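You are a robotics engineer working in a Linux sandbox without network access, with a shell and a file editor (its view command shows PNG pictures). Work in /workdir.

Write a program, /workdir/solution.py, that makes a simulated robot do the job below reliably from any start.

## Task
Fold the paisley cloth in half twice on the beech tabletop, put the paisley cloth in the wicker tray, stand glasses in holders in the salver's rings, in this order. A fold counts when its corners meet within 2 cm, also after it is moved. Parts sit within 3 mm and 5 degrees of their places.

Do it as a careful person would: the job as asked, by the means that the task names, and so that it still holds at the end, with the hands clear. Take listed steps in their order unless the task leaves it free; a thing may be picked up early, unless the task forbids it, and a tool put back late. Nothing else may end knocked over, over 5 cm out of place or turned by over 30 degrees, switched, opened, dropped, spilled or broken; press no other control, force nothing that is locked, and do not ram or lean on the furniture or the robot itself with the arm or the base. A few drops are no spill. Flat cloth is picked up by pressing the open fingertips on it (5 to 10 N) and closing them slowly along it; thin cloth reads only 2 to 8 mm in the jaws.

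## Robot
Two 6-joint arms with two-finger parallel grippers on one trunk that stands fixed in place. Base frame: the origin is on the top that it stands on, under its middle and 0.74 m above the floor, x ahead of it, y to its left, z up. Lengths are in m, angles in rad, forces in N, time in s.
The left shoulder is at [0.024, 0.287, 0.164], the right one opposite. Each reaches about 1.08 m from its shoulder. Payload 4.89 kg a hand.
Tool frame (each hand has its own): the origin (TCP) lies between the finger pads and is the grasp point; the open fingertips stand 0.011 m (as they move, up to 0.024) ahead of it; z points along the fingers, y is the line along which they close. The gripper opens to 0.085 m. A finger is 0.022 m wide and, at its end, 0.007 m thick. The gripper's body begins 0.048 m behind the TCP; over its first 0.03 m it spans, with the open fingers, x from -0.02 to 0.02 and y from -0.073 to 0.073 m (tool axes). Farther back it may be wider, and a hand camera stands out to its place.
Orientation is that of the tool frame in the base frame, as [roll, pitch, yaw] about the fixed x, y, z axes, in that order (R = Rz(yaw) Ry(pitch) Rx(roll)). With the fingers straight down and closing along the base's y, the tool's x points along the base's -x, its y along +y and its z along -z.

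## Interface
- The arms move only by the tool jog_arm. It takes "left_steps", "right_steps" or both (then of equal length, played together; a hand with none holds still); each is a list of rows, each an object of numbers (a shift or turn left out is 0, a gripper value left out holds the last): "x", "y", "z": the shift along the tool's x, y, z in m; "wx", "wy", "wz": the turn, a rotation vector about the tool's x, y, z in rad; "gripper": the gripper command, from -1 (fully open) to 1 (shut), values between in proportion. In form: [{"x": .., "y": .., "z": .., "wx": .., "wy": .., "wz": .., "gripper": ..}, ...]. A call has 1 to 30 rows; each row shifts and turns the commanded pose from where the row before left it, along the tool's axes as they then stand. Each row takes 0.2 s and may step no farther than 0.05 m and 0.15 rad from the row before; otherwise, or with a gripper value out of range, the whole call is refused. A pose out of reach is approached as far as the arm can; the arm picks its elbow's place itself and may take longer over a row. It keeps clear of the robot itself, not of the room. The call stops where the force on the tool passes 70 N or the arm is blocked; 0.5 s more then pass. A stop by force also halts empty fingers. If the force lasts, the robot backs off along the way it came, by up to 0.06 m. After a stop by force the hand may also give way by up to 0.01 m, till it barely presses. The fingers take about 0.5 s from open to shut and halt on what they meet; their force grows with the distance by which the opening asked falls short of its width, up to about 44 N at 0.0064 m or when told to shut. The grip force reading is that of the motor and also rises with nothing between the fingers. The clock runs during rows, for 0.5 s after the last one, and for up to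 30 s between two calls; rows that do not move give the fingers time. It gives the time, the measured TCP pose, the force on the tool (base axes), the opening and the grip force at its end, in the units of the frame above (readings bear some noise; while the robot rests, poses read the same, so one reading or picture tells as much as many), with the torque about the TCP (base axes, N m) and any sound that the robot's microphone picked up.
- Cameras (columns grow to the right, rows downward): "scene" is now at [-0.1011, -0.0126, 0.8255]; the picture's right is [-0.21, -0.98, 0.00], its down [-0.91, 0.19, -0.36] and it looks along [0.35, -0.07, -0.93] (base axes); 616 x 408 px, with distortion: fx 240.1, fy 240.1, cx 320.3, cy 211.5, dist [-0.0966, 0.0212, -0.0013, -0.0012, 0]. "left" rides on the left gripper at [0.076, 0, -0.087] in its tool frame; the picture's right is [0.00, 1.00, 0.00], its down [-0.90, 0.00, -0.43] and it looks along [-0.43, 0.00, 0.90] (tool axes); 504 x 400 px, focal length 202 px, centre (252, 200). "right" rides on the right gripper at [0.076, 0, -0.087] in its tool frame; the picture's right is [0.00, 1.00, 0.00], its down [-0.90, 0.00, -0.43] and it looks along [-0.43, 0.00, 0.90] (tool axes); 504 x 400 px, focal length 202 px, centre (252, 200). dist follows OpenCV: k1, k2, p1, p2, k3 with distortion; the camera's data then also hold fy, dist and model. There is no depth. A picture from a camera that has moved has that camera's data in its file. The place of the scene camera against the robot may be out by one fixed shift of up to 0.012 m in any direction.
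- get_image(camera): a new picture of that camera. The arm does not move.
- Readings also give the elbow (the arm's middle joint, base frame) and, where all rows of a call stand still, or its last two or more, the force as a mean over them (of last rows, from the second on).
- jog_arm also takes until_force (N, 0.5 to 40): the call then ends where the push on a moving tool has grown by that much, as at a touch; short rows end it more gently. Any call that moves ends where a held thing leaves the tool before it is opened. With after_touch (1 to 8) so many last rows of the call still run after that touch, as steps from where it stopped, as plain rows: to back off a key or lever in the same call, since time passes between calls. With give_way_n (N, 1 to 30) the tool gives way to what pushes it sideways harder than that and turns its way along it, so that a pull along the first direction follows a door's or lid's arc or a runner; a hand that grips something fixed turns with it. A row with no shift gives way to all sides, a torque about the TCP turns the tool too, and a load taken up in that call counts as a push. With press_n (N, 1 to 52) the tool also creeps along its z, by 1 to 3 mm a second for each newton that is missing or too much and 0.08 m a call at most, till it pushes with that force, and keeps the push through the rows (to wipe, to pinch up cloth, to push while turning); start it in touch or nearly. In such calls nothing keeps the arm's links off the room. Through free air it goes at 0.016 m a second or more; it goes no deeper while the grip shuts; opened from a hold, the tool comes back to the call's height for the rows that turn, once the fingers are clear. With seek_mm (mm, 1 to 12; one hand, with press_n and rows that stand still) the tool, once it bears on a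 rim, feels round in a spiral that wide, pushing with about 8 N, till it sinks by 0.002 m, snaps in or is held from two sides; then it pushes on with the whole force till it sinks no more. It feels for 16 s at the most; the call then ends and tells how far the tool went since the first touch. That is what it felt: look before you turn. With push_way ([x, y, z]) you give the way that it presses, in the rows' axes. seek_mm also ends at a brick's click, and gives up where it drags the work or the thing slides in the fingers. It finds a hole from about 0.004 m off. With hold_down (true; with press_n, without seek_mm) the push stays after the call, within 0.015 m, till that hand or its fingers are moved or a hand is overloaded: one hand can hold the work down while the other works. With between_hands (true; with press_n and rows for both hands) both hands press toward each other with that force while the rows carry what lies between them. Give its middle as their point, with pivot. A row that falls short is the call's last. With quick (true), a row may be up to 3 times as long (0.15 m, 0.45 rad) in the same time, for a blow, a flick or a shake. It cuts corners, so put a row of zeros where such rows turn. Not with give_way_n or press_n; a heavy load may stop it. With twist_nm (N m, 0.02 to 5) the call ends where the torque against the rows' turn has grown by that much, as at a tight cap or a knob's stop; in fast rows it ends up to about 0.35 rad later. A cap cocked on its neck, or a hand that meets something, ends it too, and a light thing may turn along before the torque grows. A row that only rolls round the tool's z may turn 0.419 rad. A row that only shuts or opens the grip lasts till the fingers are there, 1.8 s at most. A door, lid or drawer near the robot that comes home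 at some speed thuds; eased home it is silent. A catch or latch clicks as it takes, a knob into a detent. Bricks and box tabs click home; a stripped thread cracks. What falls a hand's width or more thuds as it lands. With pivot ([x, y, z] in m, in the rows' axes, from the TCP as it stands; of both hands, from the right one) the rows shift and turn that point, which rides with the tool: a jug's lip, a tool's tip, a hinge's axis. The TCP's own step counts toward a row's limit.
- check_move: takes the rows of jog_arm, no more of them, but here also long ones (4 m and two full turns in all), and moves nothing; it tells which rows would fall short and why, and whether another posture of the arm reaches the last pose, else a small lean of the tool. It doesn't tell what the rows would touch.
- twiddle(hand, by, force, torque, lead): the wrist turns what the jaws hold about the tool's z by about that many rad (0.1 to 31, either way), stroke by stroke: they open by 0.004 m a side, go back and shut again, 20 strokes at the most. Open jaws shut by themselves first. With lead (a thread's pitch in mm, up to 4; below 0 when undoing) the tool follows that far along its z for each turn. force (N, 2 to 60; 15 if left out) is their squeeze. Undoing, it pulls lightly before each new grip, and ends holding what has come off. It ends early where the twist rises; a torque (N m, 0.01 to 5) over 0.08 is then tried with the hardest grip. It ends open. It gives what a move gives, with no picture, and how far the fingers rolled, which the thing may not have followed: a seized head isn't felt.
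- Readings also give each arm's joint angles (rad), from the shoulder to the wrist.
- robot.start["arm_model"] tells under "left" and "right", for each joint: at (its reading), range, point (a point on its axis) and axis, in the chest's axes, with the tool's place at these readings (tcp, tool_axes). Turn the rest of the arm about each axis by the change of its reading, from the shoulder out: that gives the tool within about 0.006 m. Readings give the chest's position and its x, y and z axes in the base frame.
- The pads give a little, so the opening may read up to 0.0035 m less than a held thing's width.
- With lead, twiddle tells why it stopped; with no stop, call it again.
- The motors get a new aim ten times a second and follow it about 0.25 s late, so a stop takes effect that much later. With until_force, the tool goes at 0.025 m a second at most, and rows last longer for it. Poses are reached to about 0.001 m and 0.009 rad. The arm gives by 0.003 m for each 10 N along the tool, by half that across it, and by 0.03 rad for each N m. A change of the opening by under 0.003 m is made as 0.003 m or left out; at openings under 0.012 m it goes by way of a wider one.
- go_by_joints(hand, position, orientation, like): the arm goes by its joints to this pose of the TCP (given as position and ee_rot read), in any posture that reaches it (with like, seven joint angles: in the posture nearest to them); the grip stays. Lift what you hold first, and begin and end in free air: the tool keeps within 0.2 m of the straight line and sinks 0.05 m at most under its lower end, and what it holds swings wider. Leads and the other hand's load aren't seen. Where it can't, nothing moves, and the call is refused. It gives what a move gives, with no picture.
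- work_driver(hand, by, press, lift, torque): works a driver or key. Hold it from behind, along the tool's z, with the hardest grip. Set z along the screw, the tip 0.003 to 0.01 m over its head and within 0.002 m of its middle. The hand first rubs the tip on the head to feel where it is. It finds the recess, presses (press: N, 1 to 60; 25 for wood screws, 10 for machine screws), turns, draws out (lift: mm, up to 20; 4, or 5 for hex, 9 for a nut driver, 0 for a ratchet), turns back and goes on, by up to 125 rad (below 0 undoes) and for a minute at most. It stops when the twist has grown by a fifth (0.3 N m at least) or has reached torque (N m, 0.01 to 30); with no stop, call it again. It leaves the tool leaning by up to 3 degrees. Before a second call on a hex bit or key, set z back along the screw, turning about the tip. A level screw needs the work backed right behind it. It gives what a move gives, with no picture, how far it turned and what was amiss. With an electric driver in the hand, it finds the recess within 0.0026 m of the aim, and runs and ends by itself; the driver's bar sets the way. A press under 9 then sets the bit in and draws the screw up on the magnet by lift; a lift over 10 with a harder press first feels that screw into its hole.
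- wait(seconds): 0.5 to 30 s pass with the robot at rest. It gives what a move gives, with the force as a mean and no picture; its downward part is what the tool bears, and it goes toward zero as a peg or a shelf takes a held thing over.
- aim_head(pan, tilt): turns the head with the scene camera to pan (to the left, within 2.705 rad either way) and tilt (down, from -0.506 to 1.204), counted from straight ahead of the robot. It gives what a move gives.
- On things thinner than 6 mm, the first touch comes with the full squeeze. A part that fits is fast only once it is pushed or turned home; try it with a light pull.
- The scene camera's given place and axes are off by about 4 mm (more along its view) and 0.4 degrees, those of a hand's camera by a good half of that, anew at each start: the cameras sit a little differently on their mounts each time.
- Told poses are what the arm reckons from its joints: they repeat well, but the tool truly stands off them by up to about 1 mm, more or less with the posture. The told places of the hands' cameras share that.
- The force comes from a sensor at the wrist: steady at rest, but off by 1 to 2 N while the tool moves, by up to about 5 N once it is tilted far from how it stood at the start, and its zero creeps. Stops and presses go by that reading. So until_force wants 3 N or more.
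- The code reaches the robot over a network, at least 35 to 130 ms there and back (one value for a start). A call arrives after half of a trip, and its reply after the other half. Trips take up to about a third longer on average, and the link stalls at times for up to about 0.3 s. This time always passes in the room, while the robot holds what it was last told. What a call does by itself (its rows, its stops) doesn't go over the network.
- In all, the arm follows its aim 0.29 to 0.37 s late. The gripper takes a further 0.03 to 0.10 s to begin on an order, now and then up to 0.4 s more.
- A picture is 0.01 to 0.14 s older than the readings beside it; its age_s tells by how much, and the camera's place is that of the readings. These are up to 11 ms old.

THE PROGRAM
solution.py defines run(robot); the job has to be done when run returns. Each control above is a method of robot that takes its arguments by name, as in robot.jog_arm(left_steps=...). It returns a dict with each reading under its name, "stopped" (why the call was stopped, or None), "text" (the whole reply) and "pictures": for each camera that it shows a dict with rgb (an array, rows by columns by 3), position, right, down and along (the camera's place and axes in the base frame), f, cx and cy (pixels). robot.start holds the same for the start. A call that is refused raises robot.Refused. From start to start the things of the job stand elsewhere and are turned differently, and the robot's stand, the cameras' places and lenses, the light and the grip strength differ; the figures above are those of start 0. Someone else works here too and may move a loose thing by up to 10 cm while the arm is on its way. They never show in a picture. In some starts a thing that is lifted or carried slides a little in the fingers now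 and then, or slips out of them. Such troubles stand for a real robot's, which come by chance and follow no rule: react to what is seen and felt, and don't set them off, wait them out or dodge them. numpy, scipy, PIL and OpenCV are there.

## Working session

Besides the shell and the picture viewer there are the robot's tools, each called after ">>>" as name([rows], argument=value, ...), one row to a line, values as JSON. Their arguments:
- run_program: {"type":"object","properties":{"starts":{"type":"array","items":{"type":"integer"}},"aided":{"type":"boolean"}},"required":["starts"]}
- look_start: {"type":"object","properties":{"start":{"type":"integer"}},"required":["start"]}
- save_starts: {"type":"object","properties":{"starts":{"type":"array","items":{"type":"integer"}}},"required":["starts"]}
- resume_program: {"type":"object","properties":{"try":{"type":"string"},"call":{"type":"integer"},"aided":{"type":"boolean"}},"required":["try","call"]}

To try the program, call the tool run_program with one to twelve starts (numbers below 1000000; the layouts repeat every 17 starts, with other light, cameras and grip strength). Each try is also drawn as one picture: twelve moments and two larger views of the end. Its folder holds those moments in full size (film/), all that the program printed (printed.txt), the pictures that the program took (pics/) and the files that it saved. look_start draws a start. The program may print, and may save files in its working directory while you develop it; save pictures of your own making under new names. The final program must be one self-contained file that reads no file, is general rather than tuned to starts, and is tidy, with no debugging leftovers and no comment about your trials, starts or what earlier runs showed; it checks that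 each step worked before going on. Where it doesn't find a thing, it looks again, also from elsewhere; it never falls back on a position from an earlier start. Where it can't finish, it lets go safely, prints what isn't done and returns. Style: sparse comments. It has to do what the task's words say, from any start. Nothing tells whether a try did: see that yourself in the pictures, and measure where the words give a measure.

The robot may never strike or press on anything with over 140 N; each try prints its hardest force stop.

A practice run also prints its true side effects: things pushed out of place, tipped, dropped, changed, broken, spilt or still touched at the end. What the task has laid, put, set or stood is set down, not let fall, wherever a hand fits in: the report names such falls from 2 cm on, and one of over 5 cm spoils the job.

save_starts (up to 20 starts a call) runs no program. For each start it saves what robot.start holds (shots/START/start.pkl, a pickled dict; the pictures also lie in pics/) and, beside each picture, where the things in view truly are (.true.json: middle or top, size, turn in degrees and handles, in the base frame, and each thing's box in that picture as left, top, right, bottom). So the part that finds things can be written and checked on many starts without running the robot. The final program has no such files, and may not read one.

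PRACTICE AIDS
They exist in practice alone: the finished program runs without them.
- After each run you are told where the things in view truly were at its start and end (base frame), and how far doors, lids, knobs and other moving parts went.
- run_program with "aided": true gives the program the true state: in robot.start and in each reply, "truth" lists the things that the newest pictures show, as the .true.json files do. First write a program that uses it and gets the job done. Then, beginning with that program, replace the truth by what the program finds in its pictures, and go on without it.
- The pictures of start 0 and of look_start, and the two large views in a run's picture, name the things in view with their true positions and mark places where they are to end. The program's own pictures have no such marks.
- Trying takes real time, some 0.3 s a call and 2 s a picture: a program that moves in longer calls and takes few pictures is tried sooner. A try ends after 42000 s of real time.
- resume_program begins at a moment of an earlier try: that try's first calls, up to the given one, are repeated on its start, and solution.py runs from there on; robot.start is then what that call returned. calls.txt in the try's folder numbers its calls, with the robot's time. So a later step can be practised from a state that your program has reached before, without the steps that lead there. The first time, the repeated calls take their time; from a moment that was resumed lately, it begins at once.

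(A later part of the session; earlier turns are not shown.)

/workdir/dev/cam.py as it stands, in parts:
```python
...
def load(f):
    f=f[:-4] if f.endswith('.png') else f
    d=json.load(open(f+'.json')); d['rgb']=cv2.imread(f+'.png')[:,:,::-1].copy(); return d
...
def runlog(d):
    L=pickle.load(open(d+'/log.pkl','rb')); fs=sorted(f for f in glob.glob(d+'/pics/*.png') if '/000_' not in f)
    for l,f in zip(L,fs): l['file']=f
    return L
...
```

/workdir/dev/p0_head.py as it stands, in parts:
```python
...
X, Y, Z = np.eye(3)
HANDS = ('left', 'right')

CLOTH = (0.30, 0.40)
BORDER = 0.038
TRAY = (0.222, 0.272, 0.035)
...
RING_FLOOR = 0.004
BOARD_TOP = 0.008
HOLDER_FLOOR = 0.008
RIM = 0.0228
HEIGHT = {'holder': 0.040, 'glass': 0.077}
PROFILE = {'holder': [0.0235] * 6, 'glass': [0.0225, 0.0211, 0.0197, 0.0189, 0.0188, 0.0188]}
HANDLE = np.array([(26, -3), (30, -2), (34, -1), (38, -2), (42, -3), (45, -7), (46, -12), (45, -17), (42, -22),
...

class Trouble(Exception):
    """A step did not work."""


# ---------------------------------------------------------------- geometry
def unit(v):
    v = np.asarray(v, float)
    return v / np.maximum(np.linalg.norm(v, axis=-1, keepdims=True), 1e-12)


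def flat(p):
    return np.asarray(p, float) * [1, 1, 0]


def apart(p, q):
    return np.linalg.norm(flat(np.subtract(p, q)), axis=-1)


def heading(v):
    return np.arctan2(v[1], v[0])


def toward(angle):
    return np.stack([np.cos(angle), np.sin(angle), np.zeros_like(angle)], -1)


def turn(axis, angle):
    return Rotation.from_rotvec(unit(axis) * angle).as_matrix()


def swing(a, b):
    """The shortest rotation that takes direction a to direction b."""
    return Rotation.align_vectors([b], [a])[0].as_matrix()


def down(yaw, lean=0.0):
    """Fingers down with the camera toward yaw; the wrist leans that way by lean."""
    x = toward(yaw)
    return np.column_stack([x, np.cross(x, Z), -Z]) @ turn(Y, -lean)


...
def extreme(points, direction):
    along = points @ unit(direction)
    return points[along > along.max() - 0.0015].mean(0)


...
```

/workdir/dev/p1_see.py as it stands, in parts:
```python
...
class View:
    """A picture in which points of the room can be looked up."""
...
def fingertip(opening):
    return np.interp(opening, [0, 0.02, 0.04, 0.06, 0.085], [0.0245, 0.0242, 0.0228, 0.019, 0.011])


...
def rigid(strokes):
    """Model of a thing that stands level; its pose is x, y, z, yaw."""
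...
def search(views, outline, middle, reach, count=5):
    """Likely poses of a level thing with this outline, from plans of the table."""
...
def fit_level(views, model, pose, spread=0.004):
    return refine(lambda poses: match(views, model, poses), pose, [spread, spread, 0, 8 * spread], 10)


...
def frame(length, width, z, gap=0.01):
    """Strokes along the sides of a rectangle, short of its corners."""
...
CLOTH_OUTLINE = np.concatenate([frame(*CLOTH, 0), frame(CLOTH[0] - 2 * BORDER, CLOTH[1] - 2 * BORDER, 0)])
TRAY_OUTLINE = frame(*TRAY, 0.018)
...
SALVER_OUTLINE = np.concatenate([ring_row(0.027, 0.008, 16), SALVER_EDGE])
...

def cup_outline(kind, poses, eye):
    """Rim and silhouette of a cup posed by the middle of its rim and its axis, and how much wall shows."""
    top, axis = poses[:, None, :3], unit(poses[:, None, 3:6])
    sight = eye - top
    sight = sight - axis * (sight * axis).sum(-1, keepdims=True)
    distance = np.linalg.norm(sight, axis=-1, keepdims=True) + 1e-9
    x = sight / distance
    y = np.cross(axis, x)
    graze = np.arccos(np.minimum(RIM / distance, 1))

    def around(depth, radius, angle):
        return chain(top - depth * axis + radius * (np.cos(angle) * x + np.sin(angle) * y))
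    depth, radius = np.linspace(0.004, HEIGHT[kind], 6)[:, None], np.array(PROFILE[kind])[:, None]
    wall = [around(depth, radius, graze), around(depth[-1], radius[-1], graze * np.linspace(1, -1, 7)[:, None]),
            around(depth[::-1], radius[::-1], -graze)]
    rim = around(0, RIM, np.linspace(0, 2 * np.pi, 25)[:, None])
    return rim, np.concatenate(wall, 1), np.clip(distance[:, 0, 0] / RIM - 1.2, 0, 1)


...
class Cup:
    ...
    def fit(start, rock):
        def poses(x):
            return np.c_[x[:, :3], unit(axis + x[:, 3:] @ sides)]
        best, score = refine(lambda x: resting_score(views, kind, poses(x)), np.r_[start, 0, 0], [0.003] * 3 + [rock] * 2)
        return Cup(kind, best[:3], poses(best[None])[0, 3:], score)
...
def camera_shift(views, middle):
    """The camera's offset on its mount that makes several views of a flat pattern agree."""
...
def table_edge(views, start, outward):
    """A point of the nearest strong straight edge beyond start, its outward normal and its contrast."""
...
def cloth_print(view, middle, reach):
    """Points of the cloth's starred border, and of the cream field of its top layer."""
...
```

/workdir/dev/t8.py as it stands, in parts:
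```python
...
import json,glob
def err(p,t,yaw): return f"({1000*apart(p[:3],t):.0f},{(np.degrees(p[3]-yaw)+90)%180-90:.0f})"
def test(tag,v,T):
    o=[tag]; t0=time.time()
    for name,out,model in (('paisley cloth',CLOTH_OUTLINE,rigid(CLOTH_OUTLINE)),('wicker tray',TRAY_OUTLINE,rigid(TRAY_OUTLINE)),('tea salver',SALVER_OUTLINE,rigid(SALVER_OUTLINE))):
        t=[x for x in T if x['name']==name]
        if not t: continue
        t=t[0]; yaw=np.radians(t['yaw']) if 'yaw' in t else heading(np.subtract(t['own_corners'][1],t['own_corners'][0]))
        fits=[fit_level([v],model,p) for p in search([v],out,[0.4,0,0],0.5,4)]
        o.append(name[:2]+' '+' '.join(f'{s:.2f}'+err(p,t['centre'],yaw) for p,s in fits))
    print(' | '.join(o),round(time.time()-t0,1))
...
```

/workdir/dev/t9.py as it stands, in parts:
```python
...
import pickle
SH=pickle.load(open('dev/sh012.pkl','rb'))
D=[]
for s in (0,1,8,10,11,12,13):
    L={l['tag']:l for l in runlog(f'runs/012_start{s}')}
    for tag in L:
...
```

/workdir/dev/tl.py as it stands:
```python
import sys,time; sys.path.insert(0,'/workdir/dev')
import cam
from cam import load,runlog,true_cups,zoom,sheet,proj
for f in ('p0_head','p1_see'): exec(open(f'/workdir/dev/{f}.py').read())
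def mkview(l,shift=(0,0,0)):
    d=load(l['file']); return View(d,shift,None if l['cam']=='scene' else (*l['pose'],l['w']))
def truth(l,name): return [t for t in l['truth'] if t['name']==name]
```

View /workdir/dev/m.png

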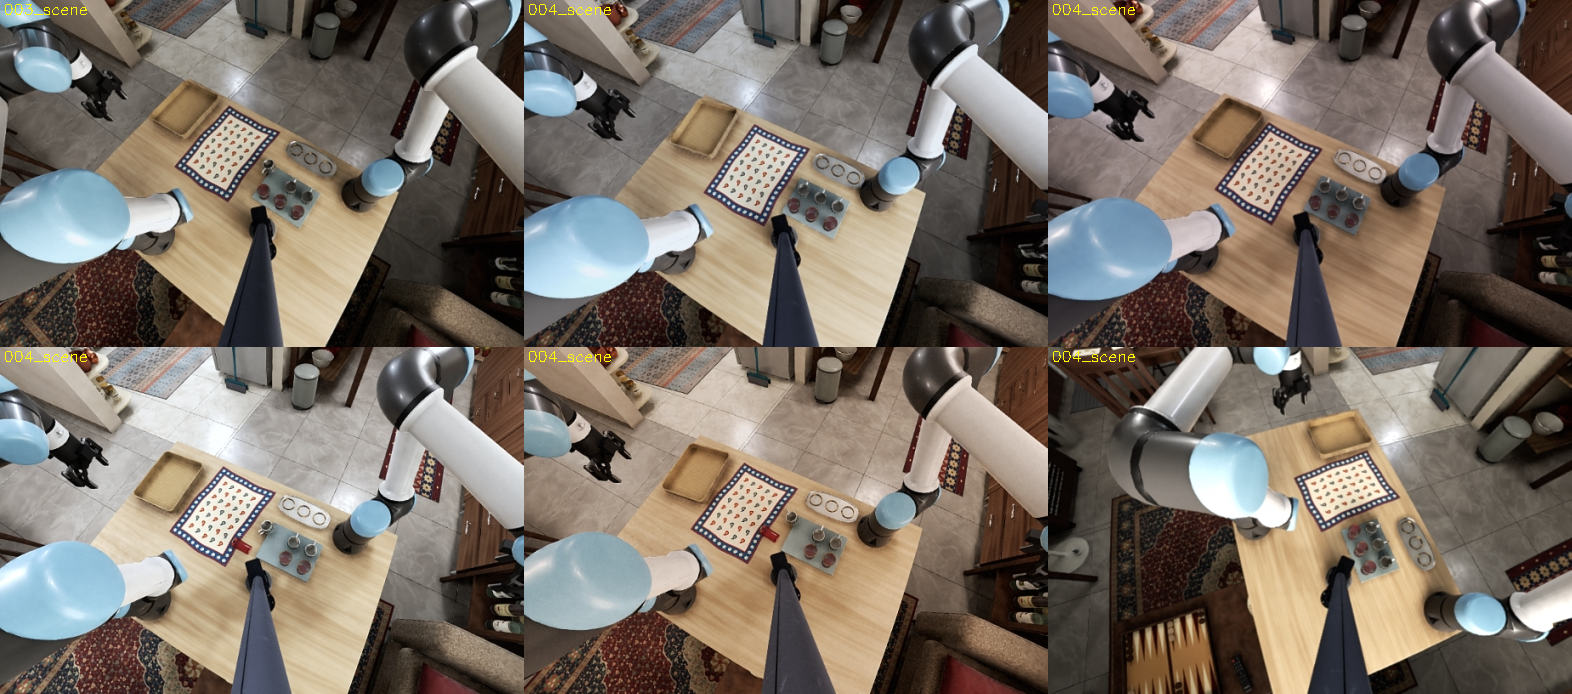

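```bash
cd /workdir && python3 - <<'E'
h=open('dev/p0_head.py').read()
h=h.replace("HANDS = ('left', 'right')\n","SIDE = {'left': 1, 'right': -1}\n")
h=h.replace("RIM = 0.0228\n","RIM = 0.0226\n").replace("HEIGHT = {'holder': 0.040,","HEIGHT = {'holder': 0.041,").replace("[0.0235] * 6","[0.0225] * 6").replace("BOARD_TOP = 0.008\n","")
h=h.replace("def toward(angle):","def wrap(angle):\n    return (angle + np.pi) % (2 * np.pi) - np.pi\n\n\ndef toward(angle):")
open('dev/p0_head.py','w').write(h)
s=open('dev/p1_see.py').read()
s=s.replace("rim = around(0, RIM, np","rim = around(0, radius[0], np").replace("    depth, radius = np.linspace","    depth, radius = np.linspace")
open('dev/p1_see.py','w').write(s)
h=open('dev/p0_head.py').read()
h=h.replace("[0.0225] * 6, 'glass': [0.0225,","[0.0223] + [0.0225] * 5, 'glass': [0.0228,")
open('dev/p0_head.py','w').write(h)
E
cat > dev/p2_rig.py <<'E'


# ---------------------------------------------------------------- motion

@dataclass
class Pose:
    tcp: np.ndarray
    axes: np.ndarray
    opening: float = None

    @property
    def tip(self):
        return self.tcp + fingertip(0) * self.axes[:, 2]

    def moved(self, by, opening=None):
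        return Pose(self.tcp + by, self.axes, opening)


def by_tip(tip, axes, opening=None):
    return Pose(tip - fingertip(0) * axes[:, 2], axes, opening)


def jaws(opening):
    return {'gripper': float(np.clip(1 - 2 * opening / WIDE_OPEN, -1, 1))}


class Rig:
    """The robot, moved by poses in the base frame."""

    def __init__(self, robot):
        self.robot, self.state = robot, robot.start
        self.base = {hand: flat(robot.start['arm_model'][hand]['point'][0]) for hand in SIDE}
        self.shift = {hand: np.zeros(3) for hand in SIDE}

    def pose(self, hand):
        axes = Rotation.from_euler('xyz', self.state[f'{hand}_ee_rot']).as_matrix()
        return Pose(np.array(self.state[f'{hand}_position']), axes)

    def opening(self, hand):
        return self.state[f'{hand}_grip_width']

    def look(self, camera, masked=True):
        picture = self.robot.get_image(camera=camera)['pictures'][camera]
        if camera not in SIDE:
            return View(picture)
        pose = self.pose(camera)
        return View(picture, self.shift[camera], (pose.tcp, pose.axes, self.opening(camera)) if masked else None)

    def rows(self, ways, step, angle):
        here, rows = [self.pose(hand) for hand in ways], {f'{hand}_steps': [] for hand in ways}
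        for goals in zip(*ways.values()):
            legs = [(goal.tcp - pose.tcp, Rotation.from_matrix(pose.axes.T @ goal.axes).as_rotvec())
                    for pose, goal in zip(here, goals)]
            count = 1 + int(max(max(np.linalg.norm(run) / step, np.linalg.norm(spin) / angle) for run, spin in legs))
            for steps, pose, goal, (run, spin) in zip(rows.values(), here, goals, legs):
                for k in range(count):
                    row = np.r_[run @ pose.axes @ Rotation.from_rotvec(spin * k / count).as_matrix(), spin] / count
                    steps.append(dict(zip(('x', 'y', 'z', 'wx', 'wy', 'wz'), row.tolist())))
                    steps[-1].update({} if goal.opening is None else jaws(goal.opening))
            here = goals
        return rows

    def play(self, rows, **options):
        """Runs rows; tells whether a touch that was asked for ended them."""
        for k in range(0, len(next(iter(rows.values()))), 30):
            self.state = self.robot.jog_arm(**{name: steps[k:k + 30] for name, steps in rows.items()}, **options)
            stop = self.state['stopped']
            if stop and 'until_force' in options and 'as much as was asked' in stop:
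                return True
            if stop:
                raise Trouble(f'a move was stopped: {stop}')
        return False

    def follow(self, ways, step=0.045, **options):
        touched = self.play(self.rows(ways, step, 0.14), **options)
        misses = [np.linalg.norm(self.pose(hand).tcp - way[-1].tcp) for hand, way in ways.items()]
        if not touched and 'press_n' not in options and max(misses) > 0.008:
            raise Trouble('an arm fell short of its goal')
        return touched

    def move(self, hand, *poses, **options):
        return self.follow({hand: poses}, **options)

    def grip(self, hands, openings, **options):
        self.play({f'{hand}_steps': [jaws(opening) for opening in openings] for hand in hands}, **options)

    def reaches(self, ways):
        try:
            return 'every row is in reach' in self.robot.check_move(**self.rows(ways, 0.3, 1.0))['text']
        except self.robot.Refused:
            return False

    def arm_heading(self, hand, bearing, radius):
        return bearing + SIDE[hand] * np.arcsin(min(WRIST_OFFSET / radius, 1))

    def route(self, hand, goal, height=TRAVEL_HEIGHT, start=None, count=None):
        """Way points up, round the arm's base and down, with the wrist's roll kept inside its range."""
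        def polar(pose):
            arm, tilt = flat(pose.tcp) - self.base[hand], Rotation.from_matrix(swing(-Z, pose.axes[:, 2]))
            bearing, radius = heading(arm), np.linalg.norm(arm)
            roll = heading(tilt.inv().apply(pose.axes[:, 0])) - self.arm_heading(hand, bearing, radius)
            return np.r_[bearing, radius, max(pose.tcp[2], height), roll % (2 * np.pi), tilt.as_rotvec()]

        def pose_at(bearing, radius, z, roll, *tilt):
            axes = Rotation.from_rotvec(tilt).as_matrix() @ down(roll + self.arm_heading(hand, bearing, radius))
            return Pose(self.base[hand] + radius * toward(bearing) + z * Z, axes)
        a, b = polar(start or self.pose(hand)), polar(goal)
        count = count or 1 + int(max(abs(b[0] - a[0]) / 0.4, abs(b[3] - a[3]) / 0.95))
        way = [pose_at(*point) for point in np.linspace(a, b, count + 1)]
        way[-1].opening = goal.opening
        return way + [goal]

    def travel(self, goals):
        self.follow({hand: self.route(hand, goal, count=6 if len(goals) > 1 else None) for hand, goal in goals.items()})

    def park(self, *hands):
        places = {hand: self.base[hand] + 0.36 * toward(PARK_BEARING[hand]) + 0.3 * Z for hand in hands}
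        self.travel({hand: Pose(places[hand], down(PARK_BEARING[hand] + np.pi), WIDE_OPEN) for hand in hands})

    def look_down(self, hand, point, height, yaw):
        """A picture from that height straight above a point, with the camera toward yaw if the arm can do it."""
        for rise in (0, 0.06):
            for swerve in (0, 0.4, -0.4, 0.9, -0.9, 1.6, -1.6, np.pi):
                axes = down(yaw + swerve)
                goal = Pose(flat(point) + (height + rise) * Z - axes @ CAMERA, axes, WIDE_OPEN)
                way = self.route(hand, goal)
                if self.reaches({hand: way}):
                    self.move(hand, *way, goal)
                    return self.look(hand)
        raise Trouble(f'the {hand} hand cannot get a view of the place')

    def calibrate(self, hand, middle):
        """Learns how the hand's camera sits from three views of the flat cloth."""
        bearing = heading(middle - self.base[hand])
        for _ in range(3):
            self.shift[hand] = np.zeros(3)
            views = [self.look_down(hand, middle + aside * toward(bearing + roll + np.pi / 2), 0.26, bearing + roll)
                     for roll, aside in ((np.pi, 0.1), (np.pi / 2, 0), (-np.pi / 2, 0))]
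            shift, agreement = camera_shift(views, middle)
            if agreement > 0.85:
                self.shift[hand] = shift
                return

    def let_go(self, hand):
        """Lowers what the hand holds until it rests, frees it and rises."""
        width = self.opening(hand)
        if self.state[f'{hand}_finger_force'] > 5 and width > CLOTH_HELD:
            pose = self.pose(hand)
            self.move(hand, pose.moved(min(0.016 - pose.tip[2], 0) * Z), until_force=4)
        pose = self.pose(hand)
        self.move(hand, pose.moved(0, width + 0.016), pose, pose.moved(max(TRAVEL_HEIGHT - pose.tcp[2], 0) * Z), step=0.03)


def overviews(rig, hand):
    """Ever more laborious ways to see the table."""
    yield [rig.look('scene')]
    for spot in (WORK_MIDDLE + 0.2 * toward(angle) for angle in np.radians([0, -100, 100])):
        try:
            yield [rig.look_down(hand, spot, 0.5, yaw) for yaw in (np.pi, np.pi / 2)]
        except Trouble:
            continue


def locate(rig, hand, name, guess=None, avoid=()):
    """The pose of the cloth, tray or salver, confirmed from near by."""
    outline, model, least = LEVEL_THINGS[name]

    def guesses():
        if guess is not None:
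            yield guess
        for views in overviews(rig, hand):
            poses = search(views, outline, WORK_MIDDLE, 0.55, 8)
            yield from [pose for pose in poses if all(apart(pose[:3], other[:3]) > 0.2 for other in avoid)][:2]
    for rough in guesses():
        bearing = heading(rough[:3] - rig.base[hand])
        try:
            views = [rig.look_down(hand, rough[:3] + 0.04 * toward(yaw), 0.28, yaw) for yaw in bearing + np.radians([200, 130])]
        except Trouble:
            continue
        pose, score = best_level(views, name, rough)
        if score > least:
            return pose
    raise Trouble(f'the {name} was not found')
E
cat > dev/p3_cloth.py <<'E'


# ---------------------------------------------------------------- the cloth

@dataclass
class Table:
    """The table's edge on the right hand's side: u runs along it away from the robot, v into the table."""
    u: np.ndarray
    v: np.ndarray
    edge: float

    def point(self, along, overhang):
        return along * self.u + (self.edge - overhang) * self.v


def level_axes(pose, ahead, turns=4):
    """Of the axes of a level thing, the one nearest to ahead, and the one to its left."""
    u = extreme(toward(pose[3] + np.arange(turns) * 2 * np.pi / turns), ahead)
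    return u, np.cross(Z, u)


def find_table(rig, cloth):
    u, v = level_axes(cloth, cloth[:3], 2)
    for reach in (0.0, 0.06, -0.06):
        start = cloth[:3] - CLOTH[1] / 2 * v + reach * u
        views = [rig.look_down('right', start + inside * v, 0.24, heading(-u)) for inside in (0.08, 0.0)]
        point, outward, contrast = table_edge(views, start, -v)
        if contrast > 0.2:
            return Table(np.cross(Z, outward), -outward, -point @ outward)
    raise Trouble("the table's edge was not found")


def top_corner(field, u, outward):
    return extreme(field, u + outward) + BORDER * (u + outward)


def press(rig, poses):
    """Sets the fingertips on the cloth."""
    rig.follow({hand: [pose.moved(0.06 * Z, pose.opening), pose] for hand, pose in poses.items()})
    rig.grip(poses, [next(iter(poses.values())).opening] * 4, press_n=PRESS)


def arc(start, end, axes, hinge, angle, parts):
    """Poses that carry a gripped edge over a fold."""
    rise = 0.41 * apart(start, end) * Z
    return [by_tip(start + (end - start) * s + rise * np.sin(np.pi * s), turn(hinge, angle * s) @ axes) for s in parts]


def holds_cloth(rig, hand):
    return CLOTH_HELD < rig.opening(hand) < 0.012


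def pinch_near_corners(rig, cloth):
    """Pinches up both near corners; gives the cloth's axes and how far each corner stands out of its pinch."""
    u, v = level_axes(cloth, cloth[:3], 2)
    corners = {hand: cloth[:3] - CLOTH[0] / 2 * u + side * CLOTH[1] / 2 * v for hand, side in SIDE.items()}
    free, flaps = list(SIDE), {}
    for _ in range(8):
        axes = {hand: turn(v, -0.04) @ down(heading(SIDE[hand] * v)) for hand in free}
        rig.travel({hand: Pose(corners[hand] - SIDE[hand] * 0.04 * v + 0.15 * Z, axes[hand], PINCH_OPEN) for hand in free})
        pinches, strayed = {}, 0
        for hand in free:
            outward = SIDE[hand] * v
            border, _ = cloth_print(rig.look(hand), corners[hand], 0.16)
            corner = extreme(border, outward - u)
            strayed, corners[hand] = max(strayed, apart(corner, corners[hand])), corner
            edge = extreme(border[abs((corner - border) @ outward - PINCH_SIDE) < 0.011], -u)
            flaps[hand] = (edge - corner) @ u + PINCH_DEPTH
            spot = corner + flaps[hand] * u - PINCH_SIDE * outward
            pinches[hand] = Pose(spot + 0.005 * Z - fingertip(PINCH_OPEN) * axes[hand][:, 2], axes[hand], PINCH_OPEN)
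        if strayed > 0.025:
            v = unit(corners['left'] - corners['right'])
            u = np.cross(v, Z)
            continue
        press(rig, pinches)
        rig.grip(free, [*np.linspace(PINCH_OPEN - 0.005, 0, 9), 0], press_n=PRESS)
        free = [hand for hand in SIDE if not holds_cloth(rig, hand)]
        if not free:
            return u, v, flaps
        rig.follow({hand: [rig.pose(hand).moved(0.005 * Z, 0.02), rig.pose(hand).moved(0.04 * Z)] for hand in free})
    raise Trouble('the corners of the cloth could not be pinched up')


def first_fold(rig, cloth):
    """Lays the near edge on the far edge; gives the top corners and how far each misses the one below."""
    u, v, flaps = pinch_near_corners(rig, cloth)
    held = {hand: rig.pose(hand) for hand in SIDE}
    far = {hand: flat(held[hand].tip) + (CLOTH[0] - 0.03) * u + side * PINCH_SIDE * v for hand, side in SIDE.items()}

    def carry(parts):
        ways = {}
        for hand, side in SIDE.items():
            end = far[hand] - (flaps[hand] + LAND_SHORT[hand]) * u - side * LAND_INSIDE[hand] * v
            ways[hand] = arc(flat(held[hand].tip) + 0.002 * Z, end + 0.012 * Z, held[hand].axes, v, np.radians(25), parts)
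        rig.follow(ways)
    carry(np.r_[1:11, 10] / 16)
    for hand, side in SIDE.items():
        far[hand] = extreme(cloth_print(rig.look(hand), far[hand], 0.08)[0], u + side * v)
    carry(np.r_[11:17] / 16)
    ways = {}
    for hand, side in SIDE.items():
        pose, axes = rig.pose(hand), down(heading(side * v))
        above = Pose(far[hand] - 0.02 * u + 0.22 * Z - axes @ CAMERA, axes, 0.07)
        ways[hand] = [pose.moved(0, 0.025), pose.moved(0.015 * u + 0.004 * Z), pose.moved(0.015 * u + 0.05 * Z), above, above]
    rig.follow(ways, step=0.025)
    tops = {hand: top_corner(cloth_print(rig.look(hand), far[hand], 0.12)[1], u, side * v) for hand, side in SIDE.items()}
    gaps = {hand: tops[hand] - far[hand] for hand in SIDE}
    return tops, gaps


def drag(rig, grips, pivot, goal, angle, thickness):
    """Slides and turns folded cloth under pressed fingertips, so that pivot comes to goal."""
    poses = {hand: Pose(spot + (fingertip(opening) + thickness) * Z, down(yaw), opening)
             for hand, (spot, yaw, opening) in grips.items()}
    rig.travel({hand: pose.moved(0.1 * Z, pose.opening) for hand, pose in poses.items()})
    press(rig, poses)
    ways = {}
    for hand, (spot, yaw, _) in grips.items():
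        end, start = goal + turn(Z, angle) @ (spot - pivot), rig.pose(hand).tcp
        ways[hand] = [Pose(start + flat(end - start) * s, down(yaw + angle * s)) for s in (0.5, 1)]
    rig.follow(ways, step=0.015, press_n=DRAG_PRESS)
    rig.follow({hand: [rig.pose(hand).moved(0.07 * Z)] for hand in grips})


def clamp_pose(table, along):
    return by_tip(table.point(along, 0.005), turn(table.u, CLAMP_TILT) @ down(heading(-table.u)))


def clamp_way(rig, table, along):
    pose = clamp_pose(table, along)
    before = rig.route('right', pose.moved(0.08 * Z - 0.09 * table.v, 0.07))
    return before + [pose.moved(-0.07 * table.v - 0.003 * Z), pose.moved(-0.003 * Z)]


def clamp(rig, table, along):
    """Takes all layers by their faces where they stand over the table's edge."""
    pose = clamp_pose(table, along)
    rig.move('right', *clamp_way(rig, table, along))
    rig.move('right', pose.moved(0.002 * Z, 0.03), pose.moved(0.003 * Z, 0), pose.moved(0.003 * Z))
    if holds_cloth(rig, 'right'):
        return pose.moved(0.003 * Z)
    rig.move('right', pose.moved(0, 0.06), pose, pose.moved(-0.07 * table.v))
    return None


def clamp_overhang(rig, table, corner, inset, thickness):
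    """Sees that the right far corner overhangs enough and clamps near it; gives the hand's pose and that corner."""
    u, v = table.u, table.v
    for _ in range(5):
        border, field = cloth_print(rig.look_down('right', corner - 0.02 * u, 0.23, heading(-u)), corner - 0.05 * u, 0.17)
        corner = top_corner(field, u, -v)
        along = corner @ u - inset
        overhang = table.edge - extreme(border[abs(border @ u - along) < 0.011], -v) @ v
        if abs(overhang - OVERHANG) < 0.012 and rig.reaches({'right': clamp_way(rig, table, along)}):
            pose = clamp(rig, table, along)
            if pose:
                return pose, corner
            continue
        goal = corner - (OVERHANG - overhang) * v - max(corner @ u - clamp_place(rig, table, corner @ u), 0) * u
        drag(rig, {'right': (table.point(corner @ u - 0.075, -0.06), heading(-v), 0.07)}, corner, goal, 0, thickness)
        corner = goal
    raise Trouble("the cloth could not be clamped at the table's edge")


def clamp_place(rig, table, farthest):
    """How far along the edge the cloth's far side may lie for the right hand to get at it."""
    for along in farthest - np.arange(0, 0.2, 0.015):
        if rig.reaches({'right': clamp_way(rig, table, along - 0.025)}):
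            return along
    raise Trouble("the right hand cannot work at the table's edge")


def second_fold(rig, table, tops, gaps, limit):
    """Slides the strip's right end over the edge, clamps it and lays it on the left end; gives the corner stack."""
    u, v = table.u, table.v
    length = unit(tops['left'] - tops['right'])
    across = np.cross(length, Z)
    goal = table.point(clamp_place(rig, table, min(np.mean(list(tops.values()), 0) @ u, limit)), OVERHANG)
    grips = {hand: (tops[hand] - 0.075 * across - side * 0.085 * length, heading(side * length), 0.07)
             for hand, side in SIDE.items()}
    drag(rig, grips, tops['right'], goal, wrap(heading(v) - heading(length)), 0.008)
    rig.park('left')
    pose, corner = clamp_overhang(rig, table, goal, 0.045, 0.008)
    reach = flat(pose.tip) - (corner - gaps['right'] / 2)
    target = corner + CLOTH[1] * v

    def carry(parts):
        end = target + (reach @ u) * u - (reach @ v + LAND_SHORT['clamp']) * v + 0.017 * Z
        rig.move('right', *arc(pose.tip, end, pose.axes, u, -CLAMP_TILT - np.radians(28), parts))
    carry(np.r_[1:13, 12] / 18)
    target = top_corner(cloth_print(rig.look('right'), target - 0.02 * (u + v), 0.08)[1], u, v) - gaps['left'] / 2
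    carry(np.r_[13:19] / 18)
    pose = rig.pose('right')
    rig.move('right', pose.moved(0, 0.014), pose.moved(0.035 * v + 0.005 * Z), pose.moved(0.05 * v + 0.06 * Z), step=0.02)
    border, field = cloth_print(rig.look_down('right', target - 0.02 * u, 0.23, heading(-u)), target - 0.06 * (u + v), 0.17)
    return top_corner(field, u, v)


def stow(rig, table, stack, tray):
    """Turns the packet's open side over the edge, clamps it there and lays it in the tray from the far side."""
    u, v = table.u, table.v
    goal = table.point(stack @ u - 0.025, OVERHANG)
    drag(rig, {'right': (stack - 0.065 * u - 0.095 * v, heading(-v), 0.04)}, stack, goal, -np.pi / 2, 0.014)
    tray = locate(rig, 'right', 'tray', tray)
    pose, corner = clamp_overhang(rig, table, goal, 0.055, 0.014)
    a, b = level_axes(tray, u)
    end = tray[:3] - (CLOTH[1] / 4 - 0.055 - 0.01) * b - 0.03 * a

    def over(ahead, height, lean):
        return by_tip(end + ahead * a + height * Z, turn(b, -np.radians(lean)) @ down(heading(b)))
    rig.move('right', by_tip(pose.tip + 0.06 * Z, turn(u, -0.3) @ pose.axes),
             by_tip(pose.tip + 0.19 * Z + 0.08 * v, turn(u, -0.5) @ pose.axes), over(-0.05, 0.2, 45), over(0.125, 0.19, 50), step=0.03)
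    rig.move('right', over(0.125, 0.135, 50), over(0.056, 0.089, 35), over(0, 0.018, 25), step=0.02)
    pose = rig.pose('right')
    rig.move('right', pose.moved(0, 0.014), pose.moved(0.015 * (Z - a)), pose.moved(0.1 * Z - 0.04 * a), step=0.02)
    border, field = cloth_print(rig.look_down('right', tray[:3] - 0.05 * a, 0.26, heading(-a)), tray[:3], 0.17)
    if (abs((border - tray[:3]) @ np.c_[a, b]) > np.array(TRAY[:2]) / 2).any():
        raise Trouble('the cloth does not lie inside the tray')


def fold_and_stow(rig, cloth, tray):
    rig.calibrate('right', cloth[:3])
    table = find_table(rig, cloth)
    a, b = level_axes(tray, table.u)
    limit = tray[:3] @ table.u - TRAY[0] / 2 * abs(a @ table.u) - TRAY[1] / 2 * abs(b @ table.u) - 0.04
    tops, gaps = first_fold(rig, cloth)
    stack = second_fold(rig, table, tops, gaps, limit)
    stow(rig, table, stack, tray)
E
python3 - <<'E'
h=open('/workdir/dev/p0_head.py').read()
h=h.replace("\n\n\nclass Trouble",'''

WIDE_OPEN = 0.085
CAMERA = np.array([0.076, 0, -0.087])
WRIST_OFFSET = 0.134
TRAVEL_HEIGHT = 0.15
WORK_MIDDLE = np.array([0.4, 0, 0])
PARK_BEARING = {'left': np.radians(110), 'right': np.radians(-143)}

CLOTH_HELD = 0.0013
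PRESS, DRAG_PRESS = 7, 5
PINCH_OPEN, PINCH_DEPTH, PINCH_SIDE = 0.046, 0.015, 0.02
LAND_SHORT = {'left': 0.021, 'right': 0.025, 'clamp': 0.003}
LAND_INSIDE = {'left': 0.008, 'right': 0.014}
OVERHANG = 0.033
CLAMP_TILT = np.radians(70)


class Trouble''')
open('/workdir/dev/p0_head.py','w').write(h)
s=open('/workdir/dev/p1_see.py').read()
s=s.replace('''def cup_outline(''','''LEVEL_THINGS = {'cloth': (CLOTH_OUTLINE, rigid(CLOTH_OUTLINE), 0.3), 'tray': (TRAY_OUTLINE, rigid(TRAY_OUTLINE), 0.4),
                'salver': (SALVER_OUTLINE, salver_model, 0.3)}


def best_level(views, name, near):
    """The best pose of a level thing within a hand's breadth of a rough one, and its score."""
    outline, model, _ = LEVEL_THINGS[name]
    return max((fit_level(views, model, pose) for pose in [near, *search(views, outline, near, 0.12, 2)]), key=lambda fit: fit[1])


def cup_outline(''')
open('/workdir/dev/p1_see.py','w').write(s)
E
cat > dev/t11.py <<'E'
from tl import *
import json,pickle
SH=pickle.load(open('dev/sh012.pkl','rb'))
def err(p,t,yaw): return f"({1000*apart(p[:3],t):.0f},{(np.degrees(p[3]-yaw)+90)%180-90:.0f})"
for s in (0,1,2,4,8,10,11,12,13):
    L={l['tag']:l for l in runlog(f'runs/012_start{s}')}; T=L['scene']['truth']; o=[]
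    for name,tn,vs in (('cloth','paisley cloth',[mkview(L['over0'],SH[s])]),('salver','tea salver',[mkview(L[t],SH[s]) for t in ('over0','over1')]),('salver','tea salver',[mkview(L['end'],SH[s])]),('tray','wicker tray',[View(load(f'runs/012_start{s}/pics/000_left'),SH[s])])):
        t=[x for x in T if x['name']==tn][0]; yaw=np.radians(t['yaw']) if 'yaw' in t else heading(np.subtract(t['own_corners'][1],t['own_corners'][0]))
        p,sc=best_level(vs,name,np.r_[flat(t['centre'])+[.03,.04,0],yaw+.2]); q,sq=best_level(vs,name,np.r_[flat(t['centre'])+[-.17,.17,0],yaw+.2])
        o.append(f'{name} {sc:.2f}{err(p,t["centre"],yaw)} far {sq:.2f}')
    print(s,' | '.join(o))
E
python3 dev/t11.py
```

```text
0 cloth 0.02(82,-0) far 0.03 | salver 0.58(1,-0) far 0.10 | salver 0.37(1,-1) far 0.06 | tray 0.47(1,-1) far 0.25
1 cloth 0.03(89,-85) far 0.02 | salver 0.60(1,-0) far 0.20 | salver 0.28(2,-0) far 0.04 | tray 0.60(1,-0) far 0.25Traceback (most recent call last):
  File "/workdir/dev/t11.py", line 7, in <module>
    for name,tn,vs in (('cloth','paisley cloth',[mkview(L['over0'],SH[s])]),('salver','tea salver',[mkview(L[t],SH[s]) for t in ('over0','over1')]),('salver','tea salver',[mkview(L['end'],SH[s])]),('tray','wicker tray',[View(load(f'runs/012_start{s}/pics/000_left'),SH[s])])):
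                                                                                                                                                                                   ~^^^^^^^
KeyError: 'end'
```

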